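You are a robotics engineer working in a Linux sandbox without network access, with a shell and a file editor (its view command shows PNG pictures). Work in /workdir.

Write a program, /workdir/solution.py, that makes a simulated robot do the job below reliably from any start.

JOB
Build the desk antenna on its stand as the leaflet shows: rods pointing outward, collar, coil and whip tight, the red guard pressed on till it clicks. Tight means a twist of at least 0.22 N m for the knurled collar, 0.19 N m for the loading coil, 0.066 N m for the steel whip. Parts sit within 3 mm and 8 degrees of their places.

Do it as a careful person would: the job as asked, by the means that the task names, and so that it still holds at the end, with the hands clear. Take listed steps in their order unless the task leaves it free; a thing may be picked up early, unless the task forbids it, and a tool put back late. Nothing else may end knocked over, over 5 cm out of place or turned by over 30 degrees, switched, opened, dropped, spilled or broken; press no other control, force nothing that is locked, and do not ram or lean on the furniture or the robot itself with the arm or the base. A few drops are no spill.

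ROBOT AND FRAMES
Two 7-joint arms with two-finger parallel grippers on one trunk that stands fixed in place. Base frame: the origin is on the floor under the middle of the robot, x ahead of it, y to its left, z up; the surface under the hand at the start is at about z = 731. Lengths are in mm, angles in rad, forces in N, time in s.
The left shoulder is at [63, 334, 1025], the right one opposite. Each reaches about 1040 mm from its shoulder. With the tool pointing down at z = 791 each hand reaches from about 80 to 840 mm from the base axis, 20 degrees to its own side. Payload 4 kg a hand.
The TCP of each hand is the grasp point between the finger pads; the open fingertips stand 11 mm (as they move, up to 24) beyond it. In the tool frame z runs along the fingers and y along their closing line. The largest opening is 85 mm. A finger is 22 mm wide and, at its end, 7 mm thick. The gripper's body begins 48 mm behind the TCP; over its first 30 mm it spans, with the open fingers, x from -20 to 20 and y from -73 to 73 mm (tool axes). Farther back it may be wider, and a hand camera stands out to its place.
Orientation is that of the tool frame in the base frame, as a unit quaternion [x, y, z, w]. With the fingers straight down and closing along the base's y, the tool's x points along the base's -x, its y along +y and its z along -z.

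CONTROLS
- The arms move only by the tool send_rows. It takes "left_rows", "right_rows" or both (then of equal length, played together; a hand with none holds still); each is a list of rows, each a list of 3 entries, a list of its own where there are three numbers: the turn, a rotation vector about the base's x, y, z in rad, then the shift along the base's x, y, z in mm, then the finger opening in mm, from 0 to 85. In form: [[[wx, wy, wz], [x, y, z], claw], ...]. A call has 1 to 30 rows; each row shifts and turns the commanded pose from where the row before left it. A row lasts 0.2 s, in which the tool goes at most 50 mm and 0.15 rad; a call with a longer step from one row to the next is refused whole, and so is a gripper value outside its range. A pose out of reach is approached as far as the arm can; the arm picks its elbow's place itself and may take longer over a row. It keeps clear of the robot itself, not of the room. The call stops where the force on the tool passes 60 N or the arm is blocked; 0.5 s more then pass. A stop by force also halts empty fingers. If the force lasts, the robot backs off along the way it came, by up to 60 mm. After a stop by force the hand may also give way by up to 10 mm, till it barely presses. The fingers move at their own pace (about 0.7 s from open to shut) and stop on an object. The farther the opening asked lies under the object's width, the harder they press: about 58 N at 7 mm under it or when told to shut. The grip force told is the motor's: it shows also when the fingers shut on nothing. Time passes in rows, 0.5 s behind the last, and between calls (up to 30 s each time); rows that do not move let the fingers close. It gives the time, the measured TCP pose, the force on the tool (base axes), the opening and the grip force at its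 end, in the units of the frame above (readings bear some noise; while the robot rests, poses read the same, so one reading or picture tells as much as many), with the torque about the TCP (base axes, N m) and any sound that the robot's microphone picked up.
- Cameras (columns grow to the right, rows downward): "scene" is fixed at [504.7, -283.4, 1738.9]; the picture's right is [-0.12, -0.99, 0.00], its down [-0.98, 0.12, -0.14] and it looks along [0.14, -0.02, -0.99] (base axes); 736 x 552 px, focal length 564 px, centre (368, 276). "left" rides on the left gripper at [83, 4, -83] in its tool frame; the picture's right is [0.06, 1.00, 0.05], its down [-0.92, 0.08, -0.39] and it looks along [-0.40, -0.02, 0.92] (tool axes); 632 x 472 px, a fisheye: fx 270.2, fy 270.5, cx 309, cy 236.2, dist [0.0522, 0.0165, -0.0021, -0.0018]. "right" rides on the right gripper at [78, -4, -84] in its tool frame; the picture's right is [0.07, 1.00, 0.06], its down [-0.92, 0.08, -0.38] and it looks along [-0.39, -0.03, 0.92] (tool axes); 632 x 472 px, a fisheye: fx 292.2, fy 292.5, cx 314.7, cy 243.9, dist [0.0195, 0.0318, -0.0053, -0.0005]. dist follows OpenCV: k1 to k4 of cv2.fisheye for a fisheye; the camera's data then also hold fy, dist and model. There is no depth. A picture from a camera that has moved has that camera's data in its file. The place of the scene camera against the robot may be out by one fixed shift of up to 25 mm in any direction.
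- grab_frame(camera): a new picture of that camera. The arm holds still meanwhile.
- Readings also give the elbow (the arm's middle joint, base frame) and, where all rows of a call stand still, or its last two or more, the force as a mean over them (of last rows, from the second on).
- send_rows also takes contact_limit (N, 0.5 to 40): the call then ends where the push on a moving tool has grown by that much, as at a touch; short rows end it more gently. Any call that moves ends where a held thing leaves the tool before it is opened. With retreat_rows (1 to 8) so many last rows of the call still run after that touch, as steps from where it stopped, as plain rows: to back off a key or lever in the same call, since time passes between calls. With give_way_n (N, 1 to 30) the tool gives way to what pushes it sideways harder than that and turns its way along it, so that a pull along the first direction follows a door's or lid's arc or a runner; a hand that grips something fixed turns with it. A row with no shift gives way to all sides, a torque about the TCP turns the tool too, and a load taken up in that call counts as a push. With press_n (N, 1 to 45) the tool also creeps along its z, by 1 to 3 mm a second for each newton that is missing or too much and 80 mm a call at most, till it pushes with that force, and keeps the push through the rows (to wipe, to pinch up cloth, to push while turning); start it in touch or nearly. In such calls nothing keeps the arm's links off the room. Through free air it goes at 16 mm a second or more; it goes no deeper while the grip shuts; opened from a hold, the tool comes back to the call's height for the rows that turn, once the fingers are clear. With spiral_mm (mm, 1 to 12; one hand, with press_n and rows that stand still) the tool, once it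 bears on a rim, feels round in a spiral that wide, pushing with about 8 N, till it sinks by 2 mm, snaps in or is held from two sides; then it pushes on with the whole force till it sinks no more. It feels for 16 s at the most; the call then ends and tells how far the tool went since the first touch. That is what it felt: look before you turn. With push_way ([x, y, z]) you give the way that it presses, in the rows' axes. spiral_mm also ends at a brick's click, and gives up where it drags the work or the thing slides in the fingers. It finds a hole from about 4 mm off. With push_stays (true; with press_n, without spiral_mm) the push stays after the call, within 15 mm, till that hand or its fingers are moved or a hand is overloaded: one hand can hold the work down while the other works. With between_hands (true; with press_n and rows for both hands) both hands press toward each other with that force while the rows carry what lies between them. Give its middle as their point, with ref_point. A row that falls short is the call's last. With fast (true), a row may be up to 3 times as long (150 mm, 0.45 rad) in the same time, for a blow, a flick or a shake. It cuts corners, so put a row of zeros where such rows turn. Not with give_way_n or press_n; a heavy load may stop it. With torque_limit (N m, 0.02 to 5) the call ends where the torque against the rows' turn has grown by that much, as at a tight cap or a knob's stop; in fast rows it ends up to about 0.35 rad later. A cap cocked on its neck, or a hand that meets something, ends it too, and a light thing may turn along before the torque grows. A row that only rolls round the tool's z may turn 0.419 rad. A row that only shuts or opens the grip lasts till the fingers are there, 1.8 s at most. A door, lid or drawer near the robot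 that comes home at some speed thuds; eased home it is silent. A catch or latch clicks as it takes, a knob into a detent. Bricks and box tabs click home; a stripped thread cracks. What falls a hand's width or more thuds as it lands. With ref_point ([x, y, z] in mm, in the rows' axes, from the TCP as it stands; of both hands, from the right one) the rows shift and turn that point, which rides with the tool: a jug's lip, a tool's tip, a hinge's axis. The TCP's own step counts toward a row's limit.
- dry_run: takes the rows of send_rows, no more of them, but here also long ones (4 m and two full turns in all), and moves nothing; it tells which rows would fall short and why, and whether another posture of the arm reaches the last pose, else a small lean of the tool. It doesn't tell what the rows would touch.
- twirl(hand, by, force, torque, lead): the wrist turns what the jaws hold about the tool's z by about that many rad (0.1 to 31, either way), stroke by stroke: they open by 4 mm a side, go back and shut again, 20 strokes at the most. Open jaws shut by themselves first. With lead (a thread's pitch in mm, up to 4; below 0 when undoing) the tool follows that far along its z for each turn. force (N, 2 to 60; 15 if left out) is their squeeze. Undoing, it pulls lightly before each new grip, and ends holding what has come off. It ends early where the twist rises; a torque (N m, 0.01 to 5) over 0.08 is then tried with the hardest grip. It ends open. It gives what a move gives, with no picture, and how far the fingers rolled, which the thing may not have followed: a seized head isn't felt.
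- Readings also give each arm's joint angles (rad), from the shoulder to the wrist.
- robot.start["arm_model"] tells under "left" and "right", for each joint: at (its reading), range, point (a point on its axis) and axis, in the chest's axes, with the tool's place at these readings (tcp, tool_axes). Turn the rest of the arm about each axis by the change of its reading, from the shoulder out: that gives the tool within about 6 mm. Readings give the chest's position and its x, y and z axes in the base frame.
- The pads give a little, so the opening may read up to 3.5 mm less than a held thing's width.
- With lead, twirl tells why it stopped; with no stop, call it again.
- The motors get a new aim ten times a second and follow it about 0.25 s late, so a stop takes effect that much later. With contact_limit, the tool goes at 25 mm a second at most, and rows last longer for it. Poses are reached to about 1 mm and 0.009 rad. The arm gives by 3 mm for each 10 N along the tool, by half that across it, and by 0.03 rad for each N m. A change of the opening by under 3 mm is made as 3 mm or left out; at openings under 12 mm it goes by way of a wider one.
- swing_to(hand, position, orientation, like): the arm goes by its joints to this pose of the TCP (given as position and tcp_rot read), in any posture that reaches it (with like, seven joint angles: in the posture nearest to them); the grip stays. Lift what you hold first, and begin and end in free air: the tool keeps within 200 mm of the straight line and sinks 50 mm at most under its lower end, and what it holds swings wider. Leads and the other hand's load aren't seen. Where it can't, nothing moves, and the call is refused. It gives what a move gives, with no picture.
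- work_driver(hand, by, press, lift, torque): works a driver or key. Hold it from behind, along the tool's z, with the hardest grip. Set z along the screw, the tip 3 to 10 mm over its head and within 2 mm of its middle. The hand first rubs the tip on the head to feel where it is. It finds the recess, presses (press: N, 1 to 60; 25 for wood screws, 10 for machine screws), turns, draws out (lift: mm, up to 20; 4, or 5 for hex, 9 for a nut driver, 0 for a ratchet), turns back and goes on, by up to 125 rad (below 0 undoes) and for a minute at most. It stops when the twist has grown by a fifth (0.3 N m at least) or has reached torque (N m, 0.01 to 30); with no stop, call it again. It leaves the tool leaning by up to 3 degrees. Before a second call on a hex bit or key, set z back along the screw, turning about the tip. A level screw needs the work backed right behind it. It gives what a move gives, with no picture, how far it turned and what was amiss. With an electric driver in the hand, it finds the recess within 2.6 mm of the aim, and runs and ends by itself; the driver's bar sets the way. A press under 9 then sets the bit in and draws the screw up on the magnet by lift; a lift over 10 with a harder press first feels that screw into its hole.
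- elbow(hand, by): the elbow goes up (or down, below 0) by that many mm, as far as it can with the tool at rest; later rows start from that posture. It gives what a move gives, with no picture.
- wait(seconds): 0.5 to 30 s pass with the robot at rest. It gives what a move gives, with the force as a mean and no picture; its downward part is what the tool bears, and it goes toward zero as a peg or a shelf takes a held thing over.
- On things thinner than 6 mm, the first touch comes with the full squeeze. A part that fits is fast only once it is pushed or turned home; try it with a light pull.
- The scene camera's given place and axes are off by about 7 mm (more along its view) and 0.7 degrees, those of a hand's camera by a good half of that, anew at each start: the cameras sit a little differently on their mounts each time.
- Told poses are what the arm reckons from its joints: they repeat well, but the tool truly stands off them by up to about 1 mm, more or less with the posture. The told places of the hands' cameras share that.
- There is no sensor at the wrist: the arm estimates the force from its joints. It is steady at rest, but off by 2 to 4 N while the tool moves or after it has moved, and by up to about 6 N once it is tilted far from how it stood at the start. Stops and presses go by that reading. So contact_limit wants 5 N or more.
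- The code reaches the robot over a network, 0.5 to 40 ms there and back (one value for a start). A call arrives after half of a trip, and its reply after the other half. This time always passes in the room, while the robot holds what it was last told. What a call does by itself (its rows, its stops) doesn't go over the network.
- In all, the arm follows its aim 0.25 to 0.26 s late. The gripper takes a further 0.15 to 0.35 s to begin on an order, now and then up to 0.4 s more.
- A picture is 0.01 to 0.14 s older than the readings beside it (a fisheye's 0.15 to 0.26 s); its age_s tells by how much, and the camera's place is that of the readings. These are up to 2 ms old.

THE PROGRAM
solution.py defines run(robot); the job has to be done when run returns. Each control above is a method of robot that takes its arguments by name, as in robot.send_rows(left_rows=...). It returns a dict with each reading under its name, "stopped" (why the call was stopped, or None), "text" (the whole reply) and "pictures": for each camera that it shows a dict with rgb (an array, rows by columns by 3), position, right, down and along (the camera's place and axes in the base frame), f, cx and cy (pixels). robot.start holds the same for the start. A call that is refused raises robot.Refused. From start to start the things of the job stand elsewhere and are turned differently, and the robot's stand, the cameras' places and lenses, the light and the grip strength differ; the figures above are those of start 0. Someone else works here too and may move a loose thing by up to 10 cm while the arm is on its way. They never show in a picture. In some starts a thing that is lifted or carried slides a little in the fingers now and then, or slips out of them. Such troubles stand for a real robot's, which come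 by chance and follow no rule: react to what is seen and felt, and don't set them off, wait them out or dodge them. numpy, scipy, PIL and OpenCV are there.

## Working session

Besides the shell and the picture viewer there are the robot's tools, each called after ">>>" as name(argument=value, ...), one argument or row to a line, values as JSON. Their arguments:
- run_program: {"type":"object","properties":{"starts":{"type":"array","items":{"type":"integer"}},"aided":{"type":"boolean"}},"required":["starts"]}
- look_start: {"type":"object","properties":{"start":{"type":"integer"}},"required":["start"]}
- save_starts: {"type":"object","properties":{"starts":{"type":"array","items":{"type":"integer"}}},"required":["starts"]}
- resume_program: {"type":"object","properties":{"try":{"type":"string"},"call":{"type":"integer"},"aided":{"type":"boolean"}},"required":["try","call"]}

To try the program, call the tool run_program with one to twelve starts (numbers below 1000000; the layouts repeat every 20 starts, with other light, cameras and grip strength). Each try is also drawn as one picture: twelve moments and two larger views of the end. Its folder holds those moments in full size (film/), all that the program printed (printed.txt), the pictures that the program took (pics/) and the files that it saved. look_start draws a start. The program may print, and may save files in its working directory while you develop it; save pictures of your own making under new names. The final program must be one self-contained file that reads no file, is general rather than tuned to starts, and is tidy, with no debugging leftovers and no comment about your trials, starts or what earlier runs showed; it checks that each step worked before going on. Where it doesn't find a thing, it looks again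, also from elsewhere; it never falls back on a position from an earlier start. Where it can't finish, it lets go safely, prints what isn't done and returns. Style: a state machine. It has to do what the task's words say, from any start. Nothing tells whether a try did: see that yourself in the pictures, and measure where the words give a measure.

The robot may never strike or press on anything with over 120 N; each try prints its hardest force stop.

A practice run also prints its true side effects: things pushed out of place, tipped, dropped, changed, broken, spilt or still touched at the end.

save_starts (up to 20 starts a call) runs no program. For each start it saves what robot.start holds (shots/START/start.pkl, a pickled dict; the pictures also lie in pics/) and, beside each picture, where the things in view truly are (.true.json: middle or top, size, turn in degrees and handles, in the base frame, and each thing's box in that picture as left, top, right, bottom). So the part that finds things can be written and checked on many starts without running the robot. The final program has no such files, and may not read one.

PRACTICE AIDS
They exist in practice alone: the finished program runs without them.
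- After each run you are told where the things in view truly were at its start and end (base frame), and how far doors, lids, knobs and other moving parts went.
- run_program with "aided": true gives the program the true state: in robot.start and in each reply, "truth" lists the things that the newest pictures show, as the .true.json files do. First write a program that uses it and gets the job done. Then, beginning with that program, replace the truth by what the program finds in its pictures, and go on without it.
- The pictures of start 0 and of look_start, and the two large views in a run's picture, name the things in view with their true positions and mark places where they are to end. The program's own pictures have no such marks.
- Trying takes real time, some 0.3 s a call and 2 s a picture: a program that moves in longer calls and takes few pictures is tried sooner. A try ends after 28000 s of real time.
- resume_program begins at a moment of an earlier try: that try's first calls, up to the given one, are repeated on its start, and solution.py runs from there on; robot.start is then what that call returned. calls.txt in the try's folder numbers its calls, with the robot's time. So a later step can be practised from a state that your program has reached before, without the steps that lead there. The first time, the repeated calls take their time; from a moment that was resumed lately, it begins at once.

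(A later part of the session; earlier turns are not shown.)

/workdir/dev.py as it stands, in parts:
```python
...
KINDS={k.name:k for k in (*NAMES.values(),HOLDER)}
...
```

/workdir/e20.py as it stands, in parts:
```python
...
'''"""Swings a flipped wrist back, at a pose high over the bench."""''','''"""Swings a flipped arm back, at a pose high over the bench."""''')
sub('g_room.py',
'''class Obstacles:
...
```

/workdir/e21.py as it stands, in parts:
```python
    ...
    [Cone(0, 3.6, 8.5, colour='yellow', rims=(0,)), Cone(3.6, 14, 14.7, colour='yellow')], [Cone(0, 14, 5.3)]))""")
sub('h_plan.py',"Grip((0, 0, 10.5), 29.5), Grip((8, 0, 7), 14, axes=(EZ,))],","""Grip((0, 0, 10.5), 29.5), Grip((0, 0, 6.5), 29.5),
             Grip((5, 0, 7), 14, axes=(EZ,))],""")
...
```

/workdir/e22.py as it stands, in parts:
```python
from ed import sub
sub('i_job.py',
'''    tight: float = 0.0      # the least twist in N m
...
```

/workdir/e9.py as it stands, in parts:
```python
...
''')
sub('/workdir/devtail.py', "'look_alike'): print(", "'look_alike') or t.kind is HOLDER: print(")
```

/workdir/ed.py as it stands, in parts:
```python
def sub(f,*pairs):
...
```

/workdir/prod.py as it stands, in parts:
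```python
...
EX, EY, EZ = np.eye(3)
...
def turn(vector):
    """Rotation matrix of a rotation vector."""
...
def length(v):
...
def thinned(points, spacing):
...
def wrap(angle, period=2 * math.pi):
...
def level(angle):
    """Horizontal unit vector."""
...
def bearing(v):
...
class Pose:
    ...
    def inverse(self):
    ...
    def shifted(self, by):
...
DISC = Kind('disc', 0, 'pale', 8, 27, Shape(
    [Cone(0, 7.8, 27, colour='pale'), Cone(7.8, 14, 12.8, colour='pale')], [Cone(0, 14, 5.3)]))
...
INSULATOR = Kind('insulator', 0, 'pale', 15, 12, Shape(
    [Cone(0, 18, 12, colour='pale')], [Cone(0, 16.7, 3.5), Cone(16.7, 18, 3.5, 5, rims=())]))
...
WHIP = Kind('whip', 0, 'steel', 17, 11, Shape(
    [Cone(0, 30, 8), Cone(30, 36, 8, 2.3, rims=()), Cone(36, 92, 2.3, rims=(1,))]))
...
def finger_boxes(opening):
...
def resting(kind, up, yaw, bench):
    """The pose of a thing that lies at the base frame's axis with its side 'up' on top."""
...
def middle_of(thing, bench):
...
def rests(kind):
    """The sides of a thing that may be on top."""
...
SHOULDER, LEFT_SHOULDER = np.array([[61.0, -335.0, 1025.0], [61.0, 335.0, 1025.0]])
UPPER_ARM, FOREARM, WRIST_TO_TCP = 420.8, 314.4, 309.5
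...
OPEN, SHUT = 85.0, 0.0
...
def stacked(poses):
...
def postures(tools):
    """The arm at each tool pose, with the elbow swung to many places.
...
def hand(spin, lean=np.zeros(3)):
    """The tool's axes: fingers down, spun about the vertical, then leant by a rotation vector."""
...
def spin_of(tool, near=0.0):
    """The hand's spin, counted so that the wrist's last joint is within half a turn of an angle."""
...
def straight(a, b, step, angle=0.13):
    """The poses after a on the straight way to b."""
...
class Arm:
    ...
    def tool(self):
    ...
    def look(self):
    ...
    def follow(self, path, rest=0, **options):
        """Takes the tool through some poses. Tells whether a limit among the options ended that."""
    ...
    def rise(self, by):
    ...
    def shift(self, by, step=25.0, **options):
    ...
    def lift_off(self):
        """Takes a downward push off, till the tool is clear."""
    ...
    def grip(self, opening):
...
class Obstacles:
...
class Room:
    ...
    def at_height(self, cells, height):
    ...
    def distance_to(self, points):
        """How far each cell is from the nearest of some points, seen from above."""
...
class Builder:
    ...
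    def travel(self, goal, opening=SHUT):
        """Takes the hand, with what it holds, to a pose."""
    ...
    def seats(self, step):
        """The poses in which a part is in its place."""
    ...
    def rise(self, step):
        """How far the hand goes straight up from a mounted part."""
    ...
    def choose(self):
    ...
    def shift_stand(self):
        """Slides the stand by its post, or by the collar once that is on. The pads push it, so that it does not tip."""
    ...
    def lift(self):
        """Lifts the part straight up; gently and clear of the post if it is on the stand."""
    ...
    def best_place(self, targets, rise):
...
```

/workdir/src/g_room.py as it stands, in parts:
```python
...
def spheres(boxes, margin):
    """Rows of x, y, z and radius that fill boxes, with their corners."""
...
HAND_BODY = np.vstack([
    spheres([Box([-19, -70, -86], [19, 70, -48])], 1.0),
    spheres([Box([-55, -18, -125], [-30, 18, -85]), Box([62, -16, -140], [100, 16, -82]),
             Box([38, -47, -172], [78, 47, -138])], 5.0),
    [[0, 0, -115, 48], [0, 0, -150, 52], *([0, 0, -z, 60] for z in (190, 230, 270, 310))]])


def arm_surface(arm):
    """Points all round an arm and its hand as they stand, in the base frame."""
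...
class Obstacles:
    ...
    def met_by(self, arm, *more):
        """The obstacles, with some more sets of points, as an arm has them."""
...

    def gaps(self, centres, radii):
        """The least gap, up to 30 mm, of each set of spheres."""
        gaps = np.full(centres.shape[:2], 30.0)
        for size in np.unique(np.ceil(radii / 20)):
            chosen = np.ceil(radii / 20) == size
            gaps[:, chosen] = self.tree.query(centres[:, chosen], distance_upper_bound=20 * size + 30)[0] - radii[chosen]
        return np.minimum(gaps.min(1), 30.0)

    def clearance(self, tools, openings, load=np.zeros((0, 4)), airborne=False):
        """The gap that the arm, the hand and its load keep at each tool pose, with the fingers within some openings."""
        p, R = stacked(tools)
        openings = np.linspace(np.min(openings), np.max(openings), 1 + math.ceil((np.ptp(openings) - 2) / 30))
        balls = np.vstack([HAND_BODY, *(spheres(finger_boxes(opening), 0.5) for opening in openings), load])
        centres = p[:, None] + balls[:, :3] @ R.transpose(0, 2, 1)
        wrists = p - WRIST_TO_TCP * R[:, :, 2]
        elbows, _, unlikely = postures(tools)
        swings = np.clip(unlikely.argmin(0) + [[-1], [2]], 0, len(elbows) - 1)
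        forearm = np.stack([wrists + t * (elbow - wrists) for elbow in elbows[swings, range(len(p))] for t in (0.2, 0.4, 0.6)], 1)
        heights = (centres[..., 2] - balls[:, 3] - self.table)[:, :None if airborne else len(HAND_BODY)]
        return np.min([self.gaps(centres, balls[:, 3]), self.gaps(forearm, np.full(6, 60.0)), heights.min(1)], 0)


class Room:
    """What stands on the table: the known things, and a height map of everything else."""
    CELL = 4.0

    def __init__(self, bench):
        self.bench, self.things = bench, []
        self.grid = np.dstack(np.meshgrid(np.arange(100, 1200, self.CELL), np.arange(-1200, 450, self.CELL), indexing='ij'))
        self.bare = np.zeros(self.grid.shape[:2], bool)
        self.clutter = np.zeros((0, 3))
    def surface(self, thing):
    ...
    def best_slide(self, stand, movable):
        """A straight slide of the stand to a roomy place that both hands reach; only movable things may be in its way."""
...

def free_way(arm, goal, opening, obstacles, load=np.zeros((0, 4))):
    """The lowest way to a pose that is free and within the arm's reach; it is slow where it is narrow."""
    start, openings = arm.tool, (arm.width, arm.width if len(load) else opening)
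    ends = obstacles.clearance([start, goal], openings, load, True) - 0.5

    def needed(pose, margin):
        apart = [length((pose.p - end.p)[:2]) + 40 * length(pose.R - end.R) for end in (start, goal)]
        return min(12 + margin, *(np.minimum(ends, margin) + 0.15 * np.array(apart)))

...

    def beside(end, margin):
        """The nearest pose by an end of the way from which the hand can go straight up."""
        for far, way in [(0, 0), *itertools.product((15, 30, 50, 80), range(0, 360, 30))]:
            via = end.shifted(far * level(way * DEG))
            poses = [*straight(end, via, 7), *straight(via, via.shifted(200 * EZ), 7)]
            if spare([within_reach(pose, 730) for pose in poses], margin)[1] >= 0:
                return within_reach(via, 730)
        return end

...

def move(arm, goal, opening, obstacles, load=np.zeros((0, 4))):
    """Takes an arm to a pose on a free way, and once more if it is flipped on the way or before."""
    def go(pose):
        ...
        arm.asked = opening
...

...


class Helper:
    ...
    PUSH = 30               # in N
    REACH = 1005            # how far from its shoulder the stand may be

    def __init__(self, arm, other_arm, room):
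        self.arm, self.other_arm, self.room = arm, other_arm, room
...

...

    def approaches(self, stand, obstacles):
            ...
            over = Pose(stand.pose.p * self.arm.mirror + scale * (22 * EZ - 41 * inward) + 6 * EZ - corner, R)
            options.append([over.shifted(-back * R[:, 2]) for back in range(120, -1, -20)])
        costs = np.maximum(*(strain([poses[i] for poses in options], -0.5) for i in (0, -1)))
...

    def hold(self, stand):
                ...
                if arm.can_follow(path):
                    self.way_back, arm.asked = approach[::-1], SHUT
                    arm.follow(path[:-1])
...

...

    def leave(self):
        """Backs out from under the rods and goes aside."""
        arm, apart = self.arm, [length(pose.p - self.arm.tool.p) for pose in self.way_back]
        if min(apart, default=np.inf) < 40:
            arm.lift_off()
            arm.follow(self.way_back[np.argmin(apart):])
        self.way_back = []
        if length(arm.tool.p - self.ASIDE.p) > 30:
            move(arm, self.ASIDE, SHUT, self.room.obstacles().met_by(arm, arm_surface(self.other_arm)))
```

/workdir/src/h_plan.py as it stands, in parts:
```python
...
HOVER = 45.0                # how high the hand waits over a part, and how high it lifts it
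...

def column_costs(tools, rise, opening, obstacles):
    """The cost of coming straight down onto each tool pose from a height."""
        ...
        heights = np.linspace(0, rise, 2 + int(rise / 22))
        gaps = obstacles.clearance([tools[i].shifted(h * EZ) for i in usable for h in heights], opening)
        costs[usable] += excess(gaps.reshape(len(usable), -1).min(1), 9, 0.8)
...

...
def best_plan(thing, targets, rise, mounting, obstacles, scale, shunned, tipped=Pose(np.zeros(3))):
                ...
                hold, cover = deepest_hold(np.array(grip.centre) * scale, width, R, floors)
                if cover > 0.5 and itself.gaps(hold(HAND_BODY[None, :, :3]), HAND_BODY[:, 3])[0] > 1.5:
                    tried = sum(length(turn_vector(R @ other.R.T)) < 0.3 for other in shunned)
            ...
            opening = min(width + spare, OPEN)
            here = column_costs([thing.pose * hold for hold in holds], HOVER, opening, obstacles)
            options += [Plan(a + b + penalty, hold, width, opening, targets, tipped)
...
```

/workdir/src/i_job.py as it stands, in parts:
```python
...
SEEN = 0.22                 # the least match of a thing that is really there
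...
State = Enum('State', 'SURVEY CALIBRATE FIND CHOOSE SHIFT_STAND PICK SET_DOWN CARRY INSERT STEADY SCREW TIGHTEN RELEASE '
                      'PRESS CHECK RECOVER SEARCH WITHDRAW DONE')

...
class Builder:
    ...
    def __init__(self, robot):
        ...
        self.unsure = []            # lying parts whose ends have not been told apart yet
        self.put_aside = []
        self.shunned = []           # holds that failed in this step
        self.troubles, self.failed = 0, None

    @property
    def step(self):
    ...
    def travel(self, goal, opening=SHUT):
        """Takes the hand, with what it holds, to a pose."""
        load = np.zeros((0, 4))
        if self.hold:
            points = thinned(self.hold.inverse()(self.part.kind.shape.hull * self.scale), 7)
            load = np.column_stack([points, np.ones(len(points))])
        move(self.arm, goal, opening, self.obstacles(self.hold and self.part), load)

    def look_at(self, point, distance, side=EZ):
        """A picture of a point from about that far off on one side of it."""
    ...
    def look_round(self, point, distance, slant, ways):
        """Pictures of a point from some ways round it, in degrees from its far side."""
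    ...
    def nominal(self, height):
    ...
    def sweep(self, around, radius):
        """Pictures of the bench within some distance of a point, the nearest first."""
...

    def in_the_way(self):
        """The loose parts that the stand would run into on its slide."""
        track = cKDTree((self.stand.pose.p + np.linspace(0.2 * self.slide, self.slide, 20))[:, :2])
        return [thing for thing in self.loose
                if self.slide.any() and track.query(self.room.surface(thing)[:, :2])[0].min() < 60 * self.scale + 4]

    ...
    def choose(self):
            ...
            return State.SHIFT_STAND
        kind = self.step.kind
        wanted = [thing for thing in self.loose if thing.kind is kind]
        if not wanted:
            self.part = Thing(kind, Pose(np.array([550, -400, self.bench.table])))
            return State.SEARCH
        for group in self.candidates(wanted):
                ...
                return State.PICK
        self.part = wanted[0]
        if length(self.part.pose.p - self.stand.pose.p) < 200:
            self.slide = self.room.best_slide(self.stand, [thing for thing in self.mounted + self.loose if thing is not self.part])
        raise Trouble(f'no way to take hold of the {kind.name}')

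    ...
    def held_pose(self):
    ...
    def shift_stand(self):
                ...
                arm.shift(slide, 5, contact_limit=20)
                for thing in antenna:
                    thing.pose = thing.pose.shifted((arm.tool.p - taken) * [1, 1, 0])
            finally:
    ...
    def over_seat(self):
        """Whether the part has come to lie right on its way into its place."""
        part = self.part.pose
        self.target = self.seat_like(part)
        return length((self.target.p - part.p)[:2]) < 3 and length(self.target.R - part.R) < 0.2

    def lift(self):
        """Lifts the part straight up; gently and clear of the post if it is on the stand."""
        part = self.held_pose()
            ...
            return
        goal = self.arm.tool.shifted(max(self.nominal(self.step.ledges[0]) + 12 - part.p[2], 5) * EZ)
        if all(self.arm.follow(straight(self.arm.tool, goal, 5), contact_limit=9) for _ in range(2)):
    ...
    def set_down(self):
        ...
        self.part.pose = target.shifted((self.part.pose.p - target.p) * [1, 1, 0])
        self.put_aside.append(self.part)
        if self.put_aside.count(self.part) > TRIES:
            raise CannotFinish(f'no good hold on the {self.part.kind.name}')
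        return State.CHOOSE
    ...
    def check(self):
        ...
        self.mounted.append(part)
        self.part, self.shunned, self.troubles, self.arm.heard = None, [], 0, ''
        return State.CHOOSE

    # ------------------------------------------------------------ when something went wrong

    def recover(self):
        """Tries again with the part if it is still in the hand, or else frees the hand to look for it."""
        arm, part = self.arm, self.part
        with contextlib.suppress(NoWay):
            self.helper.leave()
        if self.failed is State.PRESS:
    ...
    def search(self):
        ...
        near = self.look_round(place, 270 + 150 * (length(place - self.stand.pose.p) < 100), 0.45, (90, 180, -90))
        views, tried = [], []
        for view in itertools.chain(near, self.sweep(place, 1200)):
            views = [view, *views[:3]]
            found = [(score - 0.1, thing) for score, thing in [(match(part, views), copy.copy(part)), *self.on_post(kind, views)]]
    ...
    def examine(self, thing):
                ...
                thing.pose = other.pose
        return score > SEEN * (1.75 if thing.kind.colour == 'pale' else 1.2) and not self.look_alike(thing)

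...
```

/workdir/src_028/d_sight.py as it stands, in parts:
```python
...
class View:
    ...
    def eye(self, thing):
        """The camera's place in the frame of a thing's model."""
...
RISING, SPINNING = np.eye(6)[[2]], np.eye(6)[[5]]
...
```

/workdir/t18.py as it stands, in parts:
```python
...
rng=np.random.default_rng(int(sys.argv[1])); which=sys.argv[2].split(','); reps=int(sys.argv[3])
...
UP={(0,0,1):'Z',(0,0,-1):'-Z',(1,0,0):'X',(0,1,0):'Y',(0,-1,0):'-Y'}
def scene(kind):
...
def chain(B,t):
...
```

```bash
cd /workdir && rm -rf src_029 && cp -r src src_029 && cat ed.py && cat t64.py && python t64.py 2>&1 | tail -30; grep -n "twist" devtail.py; cat src/a_head.py | sed -n 1,45p
```

```text
def sub(f,*pairs):
    f='/workdir/src/'+f if '/' not in f else f; s=open(f).read()
    for a,b in zip(pairs[::2],pairs[1::2]):
        if isinstance(a,tuple):
            assert s.count(a[0])==1,(s.count(a[0]),a[0]); i=s.index(a[0]); j=s.index(a[1],i+1) if a[1] else len(s); s=s[:i]+b+s[j:]
        else:
            assert s.count(a)==1,(s.count(a),a); s=s.replace(a,b)
    open(f,'w').write(s)
from dev import *
import re
res={}
for d in sorted(glob.glob('runs/02*')):
    if not os.path.exists(d+'/log.txt'): continue
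    L=open(d+'/log.txt').read(); R=None
    for m in re.finditer(r'^= settle_pose (\w+) (\S+) \[(.*?)\] \[(.*?)\]',L,re.M):
        R=R or Run(d[5:]); n=int(re.findall(r'# (\d+) pic',L[:m.start()])[-1]); kind=KINDS[m.group(1)]
        T=[t for t in R.truth(n) if NAMES.get(t['name']) is kind]; p=np.array(m.group(3).split(),float); up=np.array(m.group(4).split(),float)
        ok=any(length(p-t['centre'])<kind.shape.radius*1.1+3 for t in T)
        res.setdefault((kind.name,ok),[]).append((float(m.group(2)),'s' if abs(up[2])<5 else ''))
for k in sorted(res): print(k,' '.join(f'{a}{b}' for a,b in sorted(res[k])))
('coil', True) 0.33s 0.36s 0.39s 0.39s 0.39s 0.39s 0.39s 0.4s 0.4s 0.41s 0.41s 0.43 0.43 0.43s 0.44 0.45s 0.47 0.47 0.47s 0.48s 0.49 0.5s 0.5s 0.5s 0.5s 0.5s 0.51s 0.51s 0.51s 0.52s
('collar', False) 0.38 0.49 0.59
('collar', True) 0.45s 0.46 0.47 0.51 0.52 0.52 0.53 0.54 0.54s 0.55s 0.57 0.59 0.59 0.59 0.59 0.6 0.6 0.6 0.62 0.63 0.66 0.67
('disc', False) 0.17 0.2s 0.21s 0.73
('disc', True) 0.3s 0.52 0.56 0.59 0.63 0.64 0.68 0.69 0.69 0.7 0.7 0.7 0.72 0.72 0.73 0.74
('guard', False) 0.07
('guard', True) 0.46s 0.5 0.51s 0.51s 0.52s 0.52s 0.53s 0.53s 0.53s 0.53s 0.53s 0.53s 0.54s 0.54s 0.54s 0.56s 0.58s 0.61s 0.62s 0.62s
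('hub', False) 0.48
('hub', True) 0.42 0.43 0.43 0.44 0.45 0.45 0.46 0.47 0.47 0.48 0.5
('insulator', False) 0.01s 0.07s 0.11s 0.12 0.12s 0.13 0.14s 0.14s 0.15s 0.15s 0.16s 0.16s 0.16s 0.17s 0.18s 0.18s 0.18s 0.18s 0.19s 0.19s 0.19s 0.2 0.2s 0.21s 0.22s 0.22s 0.23s 0.23s 0.23s 0.23s 0.23s 0.24s 0.25s 0.25s 0.25s 0.26s 0.28s 0.28s 0.29s 0.29s 0.3 0.32s 0.32s 0.34s 0.34s 0.34s 0.48s 0.67
('insulator', True) 0.43s 0.45s 0.57s 0.61s 0.65 0.7 0.73 0.76 0.77 0.77 0.77 0.77 0.79 0.8 0.8 0.88
('rod', True) 0.27 0.41s 0.42 0.43 0.43s 0.44s 0.44s 0.44s 0.44s 0.45 0.45 0.45s 0.45s 0.45s 0.46 0.46s 0.47s 0.47s 0.48 0.48 0.48 0.48s 0.48s 0.49s 0.49s 0.49s 0.5s 0.51s 0.52s 0.52s 0.52s 0.52s 0.53 0.53s 0.53s 0.53s 0.54 0.54s 0.55s 0.55s 0.56s 0.57 0.6 0.67s
('sleeve', True) 0.33 0.41s 0.55 0.59 0.59s 0.59s 0.59s 0.6 0.6s 0.61 0.63 0.63 0.63s 0.66
('whip', False) 0.02s 0.03s 0.06s 0.07s 0.09s 0.11s 0.12s 0.12s 0.13s 0.14 0.14s 0.14s 0.14s 0.14s 0.15s 0.15s 0.17s 0.17s 0.17s 0.18 0.2s 0.22s 0.25s 0.25s 0.27 0.29s 0.34s 0.45s
('whip', True) 0.32s 0.33s 0.36s 0.36s 0.39s 0.41s 0.42s 0.45s 0.45s 0.45s 0.46s 0.47 0.47s 0.48s 0.51s 0.53s 0.55s
89: 'screw':lambda B,r:f'{B.gauge.twist(1)[0]:.2f} turns {B.turns:.2f} above {B.above:.1f} {held(B)} {verr(B,B.stand)}',
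90: 'tighten':lambda B,r:f'{r.name} n {len(B.gauge.loaded)} twist {B.gauge.twist(len(B.gauge.loaded))[0]:.2f} last3 {B.gauge.twist(3)[0]:.2f} sd {np.std(B.gauge.idle):.3f} grip {B.arm.strength:.0f} {held(B)} {verr(B,B.stand)}',
"""Builds the desk antenna on its stand with the right arm.

Lengths are in mm, angles in rad unless a name says otherwise. The parts are found by fitting
solid models to pictures of the hand camera, whose mounting is first calibrated on the stand.
"""
import contextlib
import copy
import itertools
import math
from dataclasses import dataclass, field, replace
from enum import Enum
from functools import cached_property

import cv2
import numpy as np
from scipy import ndimage
from scipy.spatial import cKDTree
from scipy.spatial.transform import Rotation

DEG = math.pi / 180
EX, EY, EZ = np.eye(3)


# ---------------------------------------------------------------- geometry

def turn(vector):
    """Rotation matrix of a rotation vector."""
    return cv2.Rodrigues(np.asarray(vector, float))[0]


def turn_vector(matrix):
    return Rotation.from_matrix(matrix).as_rotvec()


def unit(v):
    return v / (np.linalg.norm(v, axis=-1, keepdims=True) + 1e-12)


def length(v):
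    return float(np.linalg.norm(v))


def thinned(points, spacing):
    return points[np.unique(np.round(points / spacing), axis=0, return_index=True)[1]]
```

```bash
cd /workdir && cat > e23.py <<'EOF'
from ed import sub
sub('g_room.py',
('    def gaps(self, centres, radii):','class Room:'),
'''    def gaps(self, centres, radii):
        """The gaps, up to 30 mm, of some sets of spheres."""
        gaps = np.full(centres.shape[:2], 30.0)
        for size in np.unique(np.ceil(radii / 20)):
            chosen = np.ceil(radii / 20) == size
            gaps[:, chosen] = self.tree.query(centres[:, chosen], distance_upper_bound=20 * size + 30)[0] - radii[chosen]
        return np.minimum(gaps, 30.0)

    def clearances(self, tools, openings, load=NO_LOAD, airborne=False):
        """The gaps that all parts of the arm, the hand and its load keep at each tool pose, with the fingers within some openings."""
        p, R = stacked(tools)
        openings = np.linspace(np.min(openings), np.max(openings), 1 + math.ceil((np.ptp(openings) - 2) / 30))
        balls = np.vstack([HAND_BODY, *(spheres(finger_boxes(opening), 0.5) for opening in openings), load])
        centres = p[:, None] + balls[:, :3] @ R.transpose(0, 2, 1)
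        wrists = p - WRIST_TO_TCP * R[:, :, 2]
        elbows, _, unlikely = postures(tools)
        swings = np.clip(unlikely.argmin(0) + [[-1], [2]], 0, len(elbows) - 1)
        forearm = np.stack([wrists + t * (elbow - wrists) for elbow in elbows[swings, range(len(p))] for t in (0.2, 0.4, 0.6)], 1)
        heights = centres[..., 2] - balls[:, 3] - self.table
        if not airborne:
            heights[:, len(HAND_BODY):] = np.inf
        return np.column_stack([np.minimum(self.gaps(centres, balls[:, 3]), heights), self.gaps(forearm, np.full(6, 60.0)).min(1)])

    def clearance(self, tools, openings, airborne=False):
        return self.clearances(tools, openings, airborne=airborne).min(1)


''',
'''for z in (190, 230, 270, 310))]])
''','''for z in (190, 230, 270, 310))]])
NO_LOAD = np.zeros((0, 4))
''',
('def free_way(','    def beside('),
'''def free_way(arm, goal, opening, obstacles, load=NO_LOAD):
    """The lowest way to a pose that is free and within the arm's reach; it is slow where it is narrow.

    Only what is close to something at an end of the way may come as close near that end.
    """
    start, openings = arm.tool, (arm.width, arm.width if len(load) else opening)
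    ends = obstacles.clearances([start, goal], openings, load, True) - 0.5

    def spare(poses, margin):
        gaps = obstacles.clearances(poses, openings, load, True)
        apart = [[[length((pose.p - end.p)[:2]) + 40 * length(pose.R - end.R)] for end in (start, goal)] for pose in poses]
        needed = np.minimum(np.minimum(ends, margin) + 0.15 * np.array(apart), 12 + margin).min(1)
        return gaps.min(1), (gaps - needed).min()

''',
'itertools.product((15, 30, 50, 80), range(0, 360, 30))','itertools.product((15, 30, 50, 80, 120), range(0, 360, 30))',
'def move(arm, goal, opening, obstacles, load=np.zeros((0, 4))):','def move(arm, goal, opening, obstacles, load=NO_LOAD):',
'self.way_back, arm.asked = approach[::-1], SHUT','self.way_back, arm.asked = path[::-1], SHUT',
'''    REACH = 1005            # how far from its shoulder the stand may be
''','''    REACH = 1005            # how far from its shoulder the stand may be
    APPROACH = range(120, -1, -20)
''',
'for back in range(120, -1, -20)]','for back in self.APPROACH]',
('    def leave(self):',None),
'''    def leave(self):
        """Backs out from under the rods and goes aside, the way it came if that is still free."""
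        arm, count = self.arm, len(self.APPROACH)
        under, beyond, self.way_back = self.way_back[:count], self.way_back[count:], []
        if length(arm.tool.p - self.ASIDE.p) < 30:
            return
        obstacles = self.room.obstacles().met_by(arm, arm_surface(self.other_arm))
        apart = [length(pose.p - arm.tool.p) for pose in under]
        if min(apart, default=np.inf) < 40:
            arm.lift_off()
            arm.follow(under[np.argmin(apart):] + beyond * int(obstacles.clearance(beyond, SHUT).min() > 5))
        move(arm, self.ASIDE, SHUT, obstacles)
''')
sub('h_plan.py',
"HAND_BODY[:, 3])[0] > 1.5","HAND_BODY[:, 3]).min() > 1.5",
"here = column_costs([thing.pose * hold for hold in holds], HOVER, opening, obstacles)",
"here = column_costs([thing.pose * hold for hold in holds], HOVER, (width, opening), obstacles)",
"def column_costs(tools, rise, opening, obstacles):","def column_costs(tools, rise, openings, obstacles):",
"for h in heights], opening)","for h in heights], openings)")
sub('i_job.py',
'''        load = np.zeros((0, 4))
        if self.hold:
            points = thinned(self.hold.inverse()(self.part.kind.shape.hull * self.scale), 7)
            load = np.column_stack([points, np.ones(len(points))])
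''','''        load = NO_LOAD
        if self.hold:
            points = thinned(self.hold.inverse()(self.part.kind.shape.hull * self.scale), 7)
            load = np.column_stack([points, np.full(len(points), 3.0)])
''',
'''        self.put_aside = []
''','''        self.put_aside = []
        self.doubtful = []          # mounted rods that may have been knocked out since
''',
"        self.troubles, self.failed = 0, None\n","        self.troubles, self.failed, self.furthest = 0, None, 0\n",
'''        kind = self.step.kind
        wanted = [thing for thing in self.loose if thing.kind is kind]
''','''        kind = self.step.kind
        if kind is DISC and self.doubtful:
            return State.RECHECK
        wanted = [thing for thing in self.loose if thing.kind is kind]
''',
'''        self.part = wanted[0]
        if length(self.part.pose.p - self.stand.pose.p) < 200:
            self.slide = self.room.best_slide(self.stand, [thing for thing in self.mounted + self.loose if thing is not self.part])
''','''        if length(wanted[0].pose.p - self.stand.pose.p) < 200:
            movable = [thing for thing in self.mounted + self.loose if thing is not wanted[0] or self.on_foot(thing)]
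            self.slide = self.room.best_slide(self.stand, movable)
        self.part = None if self.slide.any() else wanted[0]
''',
'''    def in_the_way(self):
''','''    def on_foot(self, thing):
        return (length((middle_of(thing, self.bench) - self.stand.pose.p)[:2]) < 60 * self.scale
                and self.room.surface(thing)[:, 2].min() > self.nominal(8))

    def in_the_way(self):
''',
'''        return [thing for thing in self.loose
                if self.slide.any() and track.query(''','''        return [thing for thing in self.loose if self.slide.any() and not self.on_foot(thing)
                and track.query(''',
'''                for thing in antenna:
                    thing.pose = thing.pose.shifted(''','''                for thing in [*antenna, *filter(self.on_foot, self.loose)]:
                    thing.pose = thing.pose.shifted(''',
('''        """Lifts the part straight up; gently''','''        goal = self.arm.tool.shifted(max('''),
'''        """Lifts the part straight up: only a little where rods may be over it, and gently off the post or the hub."""
        part = self.held_pose()
        off = length((part.p - self.stand.pose.p)[:2])
        if off > (35 if part.p[2] > self.nominal(60) else 10):
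            roofed = off < 220 and len(self.mounted) > 1 and not (self.part.kind is WHIP and part.R[2, 2] > 0.9)
            self.arm.shift((15 if roofed else HOVER) * EZ, 12)
            return
''',
"'PRESS CHECK RECOVER SEARCH WITHDRAW DONE'","'PRESS CHECK RECHECK RECOVER SEARCH WITHDRAW DONE'",
'''        self.put_aside.append(self.part)
''','''        self.put_aside.append(self.part)
        self.doubtful = self.mounted[2:6]
''',
'''        self.part, self.shunned, self.troubles, self.arm.heard = None, [], 0, ''
        return State.CHOOSE
''','''        self.part, self.shunned, self.arm.heard = None, [], ''
        if len(self.mounted) > self.furthest:
            self.furthest, self.troubles = len(self.mounted), 0
        return State.CHOOSE

    def recheck(self):
        """Goes back to check a rod once more, before the disc covers it."""
        rod = self.doubtful.pop()
        self.look_at(rod.pose(40 * EX), 220)
        self.part = rod
        self.mounted.remove(rod)
        self.loose.append(rod)
        return State.CHECK
''',
'''        arm, part = self.arm, self.part
        with contextlib.suppress(NoWay):
''','''        arm, part, self.doubtful = self.arm, self.part, self.mounted[2:6]
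        with contextlib.suppress(NoWay):
''',
'''        views, tried = [], []
        for view in itertools.chain(near, self.sweep(place, 1200)):
''','''        under_hub = self.look_round(self.stand.pose.p + 30 * EZ, 260, 0.75, range(0, 360, 60) if self.mounted[1:] else ())
        views, tried = [], []
        for view in itertools.chain(near, under_hub, self.sweep(place, 1200)):
''',
"return score > SEEN * (1.75 if thing.kind.colour == 'pale' else 1.2) and","return score > SEEN * {INSULATOR: 1.75, WHIP: 1.35}.get(thing.kind, 1.2) and")
sub('/workdir/devtail.py',"'tighten':lambda B,r:f'{r.name}","'tighten':lambda B,r:B.gauge.loaded and f'{r.name}")
EOF
python e23.py && ./build.sh dev && grep -n "RISING" src/*.py; sed -n 1,200p devtail.py
```

```text
src/d_sight.py:218:RISING, SPINNING = np.eye(6)[[2]], np.eye(6)[[5]]


# ======== development only
import sys,time,pickle,traceback,os
np.set_printoptions(suppress=True,precision=1,linewidth=200)
_run=run
TN={'stand':'antenna stand','sleeve':'copper sleeve','hub':'cross hub','rod':'radial rod','disc':'clamp disc','collar':'knurled collar','insulator':'insulator','coil':'loading coil','whip':'steel whip','guard':'tip guard'}
class Spy:
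    def __init__(s,r):
        s.r=r; s.start=r.start; s.Refused=r.Refused; s.n=0; s.truth=r.start.get('truth') or []; s.f=open('replies.pkl','wb'); s.keep('start',{},r.start)
        s.dropped=set(); s.rng=np.random.default_rng(int(time.time()*1e6)%2**32); s.state=None
    def keep(s,name,k,a):
        a=dict(a); a['pictures']={c:{x:y for x,y in p.items() if x!='rgb'} for c,p in (a.get('pictures') or {}).items()}; pickle.dump((name,k,a),s.f); s.f.flush()
    B=rel=None
    def watch(s,a):
        B=s.B
        if not(B and B.hold): s.rel=None; return ''
        T=[x for x in s.truth if x['name']==TN[B.part.kind.name]]
        if not T: return ''
        tool=Pose(np.array(a['right_position']),Rotation.from_quat(a['right_tcp_rot']).as_matrix()); c=(tool*B.hold.inverse())(B.part.kind.shape.middle*B.scale)
        x=min(T,key=lambda x:length(x['centre']-c)); rel=tool.inverse()(x['centre']); out=f"| z{x['foot_top_z'][0]:.0f} y{x['yaw']:.0f} t{x['tilt']}"
        if s.rel is None or B.arm.asked>0: s.rel=rel
        elif length(rel-s.rel)>2: out+=f"\n! SLID {B.part.kind.name} call {s.n} {tool.R@(rel-s.rel)} t{x['tilt']}"; s.rel=rel
        return out
    def __getattr__(s,name):
        def call(**k):
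            B=s.B
            if DROPS and name=='send_rows' and B and B.hold and s.state=='carry' and len(k.get('right_rows',()))>=10 and len(B.mounted) not in s.dropped:
                s.dropped.add(len(B.mounted))
                if s.rng.random()<DROPS.get(B.part.kind.name,0):
                    rows=k['right_rows']; i=int(s.rng.integers(0,len(rows)-6))
                    call(right_rows=rows[:i]+[[r[0],r[1],min(85,B.plan.width+10)] for r in rows[i:i+5]]); a=dict(call(right_rows=[[[0,0,0],[0,0,0],0]]))
                    print('! INJECTED DROP',B.part.kind.name,'call',s.n,'height',round(B.held_pose().p[2]-B.bench.table+sum(r[1][2] for r in rows[:i+1]))); a['stopped']='the held thing left the tool'; return a
            s.n+=1
            try: a=getattr(s.r,name)(**k)
            except s.Refused as e: print('  #',s.n,name,'REFUSED',e); s.keep(name,k,{'refused':str(e)}); raise
            s.keep(name,k,a)
            if name=='grab_frame': s.truth=a.get('truth') or []; print('  #',s.n,'pic')
            elif name=='dry_run':
                if any('would fall short' in x for x in a): print('  #',s.n,'SHORT',a['text'][29:200])
            else:
                s.truth=a.get('truth') or []
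                o={x:y for x,y in k.items() if not x.endswith('rows') and x!='push_way'}
                ex={x[:30]:y for x,y in a.items() if not x.startswith(('left_','right_','chest','stopped','stops')) and 'joints allow' not in x and x not in('text','pictures','truth','clock')}
                if 'left_rows' in k: print('  #',s.n,'LEFT',len(k['left_rows']),o,a['left_position'],a['left_ft_force'],a['left_joint angles'],'RF',a['right_ft_force'],a['stopped'],ex); return a
                print('  #',s.n,a['clock'],len(k.get('right_rows',())),*[f'{x[:7]}={y}' for x,y in o.items()],np.array(a['right_position']),'F',np.array(a['right_ft_force']),'T',a['right_wrist_torque'][2],'w',a['right_grip_width'],int(a['right_grip_force']),'q',np.array(a['right_joint angles'])[[2,4,5,6]],(a['stopped'] or '').replace('(right hand)','').split(';')[0][:110],ex or '',s.watch(a))
            return a
        return call
def verr(B,t):
    c=t.pose(t.kind.shape.middle*B.scale); T=[x for x in B.arm.robot.truth if x['name']==TN.get(t.kind.name)]
    if not T: return ''
    x=min(T,key=lambda x:length(x['centre']-c)); return f"{t.kind.name[:4]}{c-x['centre']} y{x['yaw']:.0f} t{x['tilt']}"
def wrapm(name,after=None):
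    f=getattr(Builder,name)
    def g(B,*a,**k):
        B.arm.robot.B=B
        state=name.upper() in State.__members__
        if state:
            B.arm.robot.state=name
            print('>',name,B.step.kind.name,'call',B.arm.robot.n,'cpu',round(time.process_time()),'wall',round(time.time()-T0))
            if B.stand is not None and B.room.things[1:]: snap(B,name)
        r=f(B,*a,**k)
        if after: print('=',name,after(B,r))
        return r
    setattr(Builder,name,g)
class P_(pickle.Pickler):
    def persistent_id(s,o):
        if isinstance(o,Kind): return [k for k,v in globals().items() if v is o][0]
        if isinstance(o,type) and globals().get(o.__name__) is o and o.__module__==__name__: return o.__name__
class U_(pickle.Unpickler):
    def persistent_load(s,i): return globals()[i]
def snap(B,name):
    os.makedirs('snap',exist_ok=True)
    if getattr(B,'_cl',None)!=id(B.room.clutter): B._cl=id(B.room.clutter); np.savez_compressed('snap/room.npz',c=B.room.clutter,b=B.room.bare)
    d={k:v for k,v in vars(B).items() if k not in('arm','helper','room','views','_cl') and not isinstance(v,View)}
    P_(open(f'snap/{B.arm.robot.n}_{name}.pkl','wb')).dump((d,B.room.things,B.arm.asked))
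def unsnap(B,f):
    d,things,asked=U_(open(f,'rb')).load(); vars(B.bench).update(vars(d.pop('bench'))); vars(B).update(d); B.room.things=things; B.arm.asked=asked
    z=np.load(os.path.dirname(f)+'/room.npz'); B.room.clutter,B.room.bare=z['c'],z['b']
def held(B): return verr(B,Thing(B.part.kind,B.held_pose())) if B.hold else ''
AFTER={'survey':lambda B,r:(round(B.bench.table,1),round(B.scale,3),verr(B,B.stand)),
 'calibrate':lambda B,r:(B.bench.mount.p,round(B.bench.table,1),round(B.scale,3),verr(B,B.stand)),
 'find':lambda B,r:f"{B.bench.mount.p} {B.bench.table:.1f} {B.scale:.3f} yaw {bearing(B.stand.pose.R[:,0])/DEG:.1f} "+' '.join(f'{t.kind.name[:4]}{t.pose.p[:2].astype(int)}{match(t,nearest_views(B.views,t.pose.p,4)):.2f}' for t in B.room.things),
 'choose':lambda B,r:B.part and B.plan and f"{B.part.kind.name} {B.part.pose.p} mount={B.mounting} cost {B.plan.cost:.1f} lean {length(lean_of(B.part.pose*B.plan.hold))/DEG:.0f}>{length(lean_of(B.plan.targets[0]*B.plan.hold))/DEG:.0f} open+{B.plan.opening-B.plan.width:.0f}",
 'update_hold':lambda B,r:f"{B.hold.p-B.plan.hold.p} {held(B)}",
 'steady':lambda B,r:f"{len(B.helper.way_back)} {B.helper.arm.tool.p} z{10*B.helper.arm.tool.R[:,2]} x{10*B.helper.arm.tool.R[:,0]} F{B.helper.arm.force} q{B.helper.arm.reading('joint angles')}",
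 'locate_stand':lambda B,r:f"{r} {B.stand.pose.p} {verr(B,B.stand)} "+(f"hub {B.mounted[1].pose.p} {bearing(B.mounted[1].pose.R[:,0])/DEG:.1f} {verr(B,B.mounted[1])}" if B.step.kind is ROD else ''),
 'lower':lambda B,r:f'above {r:.1f} {B.held_pose().p}',
 'screw':lambda B,r:f'{B.gauge.twist(1)[0]:.2f} turns {B.turns:.2f} above {B.above:.1f} {held(B)} {verr(B,B.stand)}',
 'tighten':lambda B,r:B.gauge.loaded and f'{r.name} n {len(B.gauge.loaded)} twist {B.gauge.twist(len(B.gauge.loaded))[0]:.2f} last3 {B.gauge.twist(3)[0]:.2f} sd {np.std(B.gauge.idle):.3f} grip {B.arm.strength:.0f} {held(B)} {verr(B,B.stand)}',
 'stroke':lambda B,r:np.array(r)/DEG,
 'examine':lambda B,r:r,
 'search':lambda B,r:B.part and f'{B.part.pose.p} up {B.part.pose.R[2]*10} {verr(B,B.part)}',
 'release':lambda B,r:' '.join(verr(B,t) for t in [B.stand]+[t for t in B.mounted[:-1] if t.kind in(COLLAR,COIL)]+B.mounted[-1:])}
for _n in {s.name.lower() for s in State}-{'done'}|set(AFTER):
    if hasattr(Builder,_n): wrapm(_n,AFTER.get(_n))
_match=match
def match(t,views,*a):
    r=_match(t,views,*a); who=sys._getframe(1).f_code.co_name
    if who in('pick','in_place','tell_ends','calibrate','look_alike') or t.kind is HOLDER: print('   match',who,t.kind.name,round(float(r),2))
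    return r
_sp=settle_pose
def settle_pose(t,views):
    r=_sp(t,views); print('= settle_pose',t.kind.name,round(float(r),2),t.pose.p,t.pose.R[2]*10); return r
_uf=Arm.unflip
def unflip(a):
    print('! UNFLIP',a.side,a.robot.n,a.reading('joint angles')); _uf(a); print('! ->',a.reading('joint angles'))
Arm.unflip=unflip
RESUME=None
DROPS={}
def run(robot):
    global T0
    T0=time.time(); out=sys.stdout; sys.stdout=open('log.txt','w',buffering=1)
    spy=Spy(robot)
    if RESUME and robot.start['clock']>0:
        n,name=os.path.basename(RESUME)[:-4].split('_',1); spy.n=int(n)
        def survey(B): unsnap(B,RESUME); return State[name.upper()]
        Builder.survey=survey
    try: _run(spy)
    except Exception: traceback.print_exc(file=sys.stdout)
    finally: sys.stdout=out
    print(open('log.txt').read().splitlines()[-1][:150])
```

```bash
cd /workdir && cat > e24.py <<'EOF'
from ed import sub
sub('d_sight.py',"RISING, SPINNING = np.eye(6)[[2]], np.eye(6)[[5]]","SPINNING = np.eye(6)[[5]]")
sub('i_job.py',
"'PRESS CHECK RECHECK RECOVER SEARCH WITHDRAW DONE'","'PRESS CHECK RECOVER SEARCH WITHDRAW DONE'",
'''            return State.RECHECK
''','''            self.part = self.doubtful.pop()
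            self.mounted.remove(self.part)
            self.loose.append(self.part)
            return State.CHECK
''',
('\n    def recheck(self):','\n    # ------------------------------------------------------------ when something'),'',
'''        part = self.part
        views = itertools.chain([self.arm.look()], self.look_round(middle_of(part, self.bench), 220, 0.6, (110, -110, 180)))
''','''        part, middle = self.part, middle_of(self.part, self.bench)
        at_hand = [self.arm.look()] if length(self.arm.tool.p - middle) < 200 else []
        views = itertools.chain(at_hand, self.look_round(middle, 220, 0.6, (110, -110, 180)))
''',
"(15 if roofed else HOVER)","(22 if roofed else HOVER)",
"# mounted rods that may have been knocked out since","# mounted rods to be checked again before the disc covers them")
EOF
python e24.py && ./build.sh dev && cat t18.py
```

```text
from dev import *
rng=np.random.default_rng(int(sys.argv[1])); which=sys.argv[2].split(','); reps=int(sys.argv[3])
runs={n:Run(f'{r}_start{n}') for r,ns in (('014',(3,4,7,9)),('023',(1,5,6,10)),('026',(0,2,8,11,12,13,14,18))) for n in ns}
UP={(0,0,1):'Z',(0,0,-1):'-Z',(1,0,0):'X',(0,1,0):'Y',(0,-1,0):'-Y'}
def scene(kind):
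    n=rng.choice(list(runs)); R=runs[n]
    num=lambda k:[int(os.path.basename(f).split('_')[0]) for f in glob.glob(R.dir+f'/snap/*_{k}.pkl')]
    first=max(i for i in num('pick') if i<min(num('carry')))
    B=R.state(first); B.unsure=[]; B.mounted=[]; B.shunned=[]; B.put_aside=[]
    idx=rng.choice([i for i,s in enumerate(STEPS) if s.kind is kind])
    for s in STEPS[:idx]:
        t=[x for x in B.loose if x.kind is s.kind][0]; S=B.seats(s); t.pose=S[rng.integers(len(S))]; B.loose.remove(t); B.mounted.append(t)
    B.hemmed_in=lambda:[]; B.send_helper_aside=lambda:None
    return n,B,[x for x in B.loose if x.kind is kind][0]
def chain(B,t):
    out=[]
    for x in [x for x in B.loose if x.kind is t.kind and x is not t]: B.loose.remove(x)
    for i in range(12):
        try: st=B.choose()
        except Trouble:
            if length(B.slide)<10 or out[-1:]==['!']: return out+['FAIL']
            out.append('!'); continue
        if st is State.SHIFT_STAND:
            sl=B.slide
            def go(*a): raise KeyError
            B.travel=go
            try: B.shift_stand(); return out+[f'nogrip{sl[:2]}','FAIL']
            except KeyError: pass
            for x in [B.stand,*B.mounted]: x.pose=x.pose.shifted(sl)
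            out.append(f'S{length(sl):.0f}'); continue
        p=B.plan; out.append(f"{'' if B.part is t else B.part.kind.name[:4]+':'}{'M' if B.mounting else UP.get(tuple(np.round(p.targets[0].R[2]).astype(int)))}{p.cost:.0f}")
        if B.mounting: return out
        B.hold=p.hold; B.part.pose=B.best_place(p.targets,HOVER); B.hold=None; B.put_aside.append(B.part)
    return out+['LOOP']
if __name__=='__main__':
  for name in which:
    kind=KINDS[name]
    for up in rests(kind):
        line=[]
        for r in range(reps):
            n,B,t=scene(kind); ob=B.room.obstacles(t); was=t.pose.p.copy()
            while True:
                u=rng.uniform(); xy=was*u+(1-u)*B.stand.pose.p+rng.normal(0,45,3)
                if os.environ.get('NEAR'): xy=B.stand.pose.p+rng.uniform(60,120)*level(rng.uniform(0,6.28))
                t.pose=resting(kind,up,rng.uniform(0,6.28),B.bench).shifted(xy*[1,1,0])
                if ob.tree.query(B.room.surface(t))[0].min()>3 and length((xy-B.stand.pose.p)[:2])>60 and B.room.distance_to(B.room.at_height(B.room.bare,0))[tuple(np.round((xy[:2]-B.room.grid[0,0])/4).astype(int))]<1: break
            gap=ob.tree.query(middle_of(t,B.bench))[0]
            info=f"s{n} r{length((xy-SHOULDER)[:2]):.0f} d{length((xy-B.stand.pose.p)[:2]):.0f} g{gap:.0f}"
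            c=chain(B,t); line.append('>'.join(c)+(f'({info})' if c[-1] in('FAIL','LOOP') else ''))
        print(name,UP[tuple(up.astype(int))],' | '.join(line),flush=True)
```

```bash
cd /workdir && cat > t68.py <<'EOF'
from t18 import *
class Fake:
    def __init__(s,B): s.B=B; s.worst=99
    def dry_run(s,**k): return {}
    def send_rows(s,right_rows,**k):
        B=s.B; t=B.arm.tool; r=dict(B.arm.reply); path=[t]; spin=B.arm.spin
        for w,d,o in right_rows:
            t=Pose(t.p+d,turn(np.array(w))@t.R); path+=straight(path[-1],t,2.5,0.02); spin+=wrap(spin_of(t)-spin)
        r['right_position']=t.p; r['right_tcp_rot']=Rotation.from_matrix(t.R).as_quat(); r['stopped']=None
        r['right_grip_width']=B.plan.width if B.hold else o
        r['right_joint angles']=[0,.5,0,1,0,1,spin-bearing(t.p-WRIST_TO_TCP*t.R[:,2]-SHOULDER)]
        B.arm.reply=r
        if B.mounted[2:]:
            ob=Obstacles(np.vstack([B.room.surface(x) for x in B.mounted[2:6]]),-1e9); load=NO_LOAD
            if B.hold: pts=thinned(B.hold.inverse()(B.part.kind.shape.hull*B.scale),2); load=np.column_stack([pts,np.full(len(pts),.01)])
            s.worst=min(s.worst,ob.clearances(path,r['right_grip_width'],load).min())
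        return r
def put(B,t,w):
    r=dict(B.arm.reply); r['right_position']=t.p; r['right_tcp_rot']=Rotation.from_matrix(t.R).as_quat(); r['right_grip_width']=w
    r['right_joint angles']=[0,.5,0,1,0,1,spin_of(t)-bearing(t.p-WRIST_TO_TCP*t.R[:,2]-SHOULDER)]; B.arm.reply=r
def chain(B,t):
    out=[]; F=B.arm.robot=Fake(B); B.arm.look=lambda:None; B.doubtful=[]
    B.obstacles=lambda without:B.room.obstacles(without)
    put(B,Pose(np.array([500.,-300,1100]),hand(0)),85); B.arm.asked=85
    for x in [x for x in B.loose if x.kind is t.kind and x is not t]: B.loose.remove(x)
    list(B.look_round(middle_of(t,B.bench),160,0,(0,)))
    for i in range(12):
        try: st=B.choose()
        except Trouble:
            if length(B.slide)<10 or out[-1:]==['!']: return out+['FAIL']
            out.append('!'); continue
        if st is State.SHIFT_STAND:
            sl=B.slide
            def go(*a): raise KeyError
            B.travel=go
            try: B.shift_stand(); return out+[f'nogrip{sl[:2]}','FAIL']
            except KeyError: del B.travel
            for x in [B.stand,*B.mounted,*filter(B.on_foot,B.loose)]: x.pose=x.pose.shifted(sl)
            put(B,Pose(np.array([500.,-300,1100]),hand(0)),85); B.arm.asked=85
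            out.append(f'S{length(sl):.0f}'); continue
        p=B.plan; part=B.part; out.append(f"{'' if B.part is t else B.part.kind.name[:4]+':'}{'M' if B.mounting else UP.get(tuple(np.round(p.targets[0].R[2]).astype(int)))}{p.cost:.0f}")
        stage='in'
        try:
            g=part.pose*p.tipped*p.hold
            B.travel(g.shifted(HOVER*EZ),p.opening); B.arm.follow([g]); B.hold=p.hold; B.arm.grip(0); B.lift(); stage='out'
            if B.mounting:
                s=B.step; tg=B.best_place(B.seats(s),B.rise(s)); B.travel((tg*B.hold).shifted(((s.ledges[0]-s.seat)*B.scale+10)*EZ))
                return out+[f'g{F.worst:.0f}']
            tg=B.best_place(p.targets,HOVER); B.travel((tg*B.hold).shifted(30*EZ))
        except NoWay:
            out[-1]+='NOWAY'+stage; B.shunned.append(p.hold); B.hold=None; put(B,g.shifted(HOVER*EZ) if stage=='out' else B.arm.tool,p.opening); continue
        part.pose=tg; put(B,(tg*B.hold).shifted(HOVER*EZ),p.width+16); B.arm.asked=p.width+16; B.hold=None; B.put_aside.append(part)
    return out+['LOOP']
for name in which:
    kind=KINDS[name]
    for up in rests(kind):
        line=[]
        for r in range(reps):
            n,B,t=scene(kind); ob=B.room.obstacles(t); was=t.pose.p.copy(); foot=os.environ.get('FOOT')
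            for k in range(3000):
                xy=B.stand.pose.p+(rng.uniform(20,55) if foot else rng.uniform(60,130))*level(rng.uniform(0,6.28))
                t.pose=resting(kind,up,rng.uniform(0,6.28),B.bench); t.pose=t.pose.shifted((xy-middle_of(t,B.bench))*[1,1,0]+(22*B.scale*EZ if foot else 0))
                if ob.tree.query(B.room.surface(t)+(4*EZ if foot else 0))[0].min()>3 and (foot or B.room.distance_to(B.room.at_height(B.room.bare,0))[tuple(np.round((xy[:2]-B.room.grid[0,0])/4).astype(int))]<1): break
            info=f"s{n} r{length((xy-SHOULDER)[:2]):.0f} d{length((xy-B.stand.pose.p)[:2]):.0f} m{len(B.mounted)}"
            c=chain(B,t); line.append('>'.join(c)+(f'({info})' if c[-1] in('FAIL','LOOP') else ''))
        print(name,UP[tuple(up.astype(int))],' | '.join(line),flush=True)
EOF
(timeout 560 python t68.py 1 collar,insulator,guard,disc 4 > o1.txt 2>&1 &) ; timeout 560 python t68.py 2 rod,coil,whip 4 > o2.txt 2>&1; sleep 5; cat o1.txt o2.txt
```

```text
collar Z Z28>M0>g11 | M6>g9 | Z10>M0>g9 | M8>g10
collar X Z15>M1>g23 | X13NOWAYout>X13NOWAYout>X21NOWAYout>X21NOWAYout>X21>Z6>M0>g5 | X7>Z6>M1>g11 | insu:Z3>!>S115>X3>Z5>M1>g10
collar -Z -Z12>X12>Z5>M0>g12 | -Z12>X10>Z5>M0>g10 | -Z8>X14>Z5>M0>g11 | X15>Z5>M0>g10
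rod Z Z18>M4>g28 | Z19>M5>g99 | M6>g11 | M5>g13
rod Y X13>Z4>M5>g99 | X32>Z4>M5>g9 | X47>Z4>M5>g11 | X44>Z6>M5>g99
rod -Y X17>Z4>M6>g99 | X33>Z4>M5>g11 | -Y39>X12>M13>g9 | X34>Z7>M5>g8
rod -Z X19>M21>g99 | X9>M19>g99 | X30>Z4>M4>g11 | -Z8>X9>Z4>M5>g9
rod X Z13>M5>g11 | Z25>M4>g10 | X14>Z4>M12>g3 | Z23>M6>g11
coil Z M0>g10 | M9>g7 | M0>g14 | Z5>M0>g10
coil X Z24>M0>g5 | X6>Z9>M0>g13 | !>S109>Z8>M0>g24 | X9>Z5>M0>g19
whip Z Z25>M1>g0 | M0>g14 | guar:X3>!>S128>M0>g10 | M9>g5
whip X Z10>M1>g17 | Z39>M0>g2 | X3>Z4>M0>g13 | X4>Z6>M0>g11
```

```bash
cd /workdir && (FOOT=1 timeout 570 python t68.py 3 collar,insulator,guard 3 > o3.txt 2>&1 &) ; FOOT=1 timeout 570 python t68.py 4 coil,rod,disc 2 > o4.txt 2>&1; sleep 2; cat o1.txt | tail -n +4; echo; cat o3.txt o4.txt
```

```text
insulator Z !>guar:X3>S117>M3>g10 | M15>g7 | Z9>M3>g9 | M5>g12

collar Z insu:Z0>!>S15>FAIL(s12 r510 d34 m7) | coil:Z5>FAIL(s2 r396 d40 m7) | guar:X3>!>S31>FAIL(s10 r446 d43 m7)
collar X !>S41>!>S31>FAIL(s4 r692 d45 m7) | insu:Z0>FAIL(s13 r456 d47 m7) | X21>Z5>M0>g2
collar -Z !>S27>FAIL(s6 r502 d46 m7) | insu:Z3>!>S41>!>S20>FAIL(s7 r719 d41 m7) | whip:Z7>!>S41>coil:X9>!>S14>FAIL(s5 r675 d50 m7)
insulator Z Z50>M3>g1 | guar:X5>!>S15>FAIL(s3 r566 d37 m8) | !>S82>FAIL(s0 r616 d46 m8)
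insulator X FAIL(s9 r438 d37 m8) | whip:Z7>!>S41>!>S14>FAIL(s5 r635 d49 m8) | !>S41>guar:X4>!>S20>FAIL(s18 r636 d42 m8)
coil Z Z19>M0>g1 | FAIL(s2 r410 d53 m9)
coil X !>S82>FAIL(s0 r577 d53 m9) | Z22>M0>g4
rod Z insu:Z0>!>S93>disc:Z1>FAIL(s7 r666 d33 m2) | Z29>M4>g7
rod Y Y26>X11>Z4>M5>g99 | guar:X7>!>S41>!>S31>coll:Z0>FAIL(s4 r644 d48 m3)
rod -Y !>S27>FAIL(s6 r491 d38 m4) | X33>Z5>M5>g11
rod -Z -Z28>X9>Z4>M4>g11 | X24>M15>g6
rod X Z24>M4>g11 | FAIL(s11 r560 d38 m3)
disc Z coil:X4>coll:Z0>FAIL(s14 r573 d49 m6) | !>S41>guar:X4>insu:Z0>!>S20>FAIL(s18 r680 d54 m6)
disc X insu:Z0>!>S15>FAIL(s12 r503 d49 m6) | insu:Z0>coll:Z1>FAIL(s11 r533 d51 m6)
```

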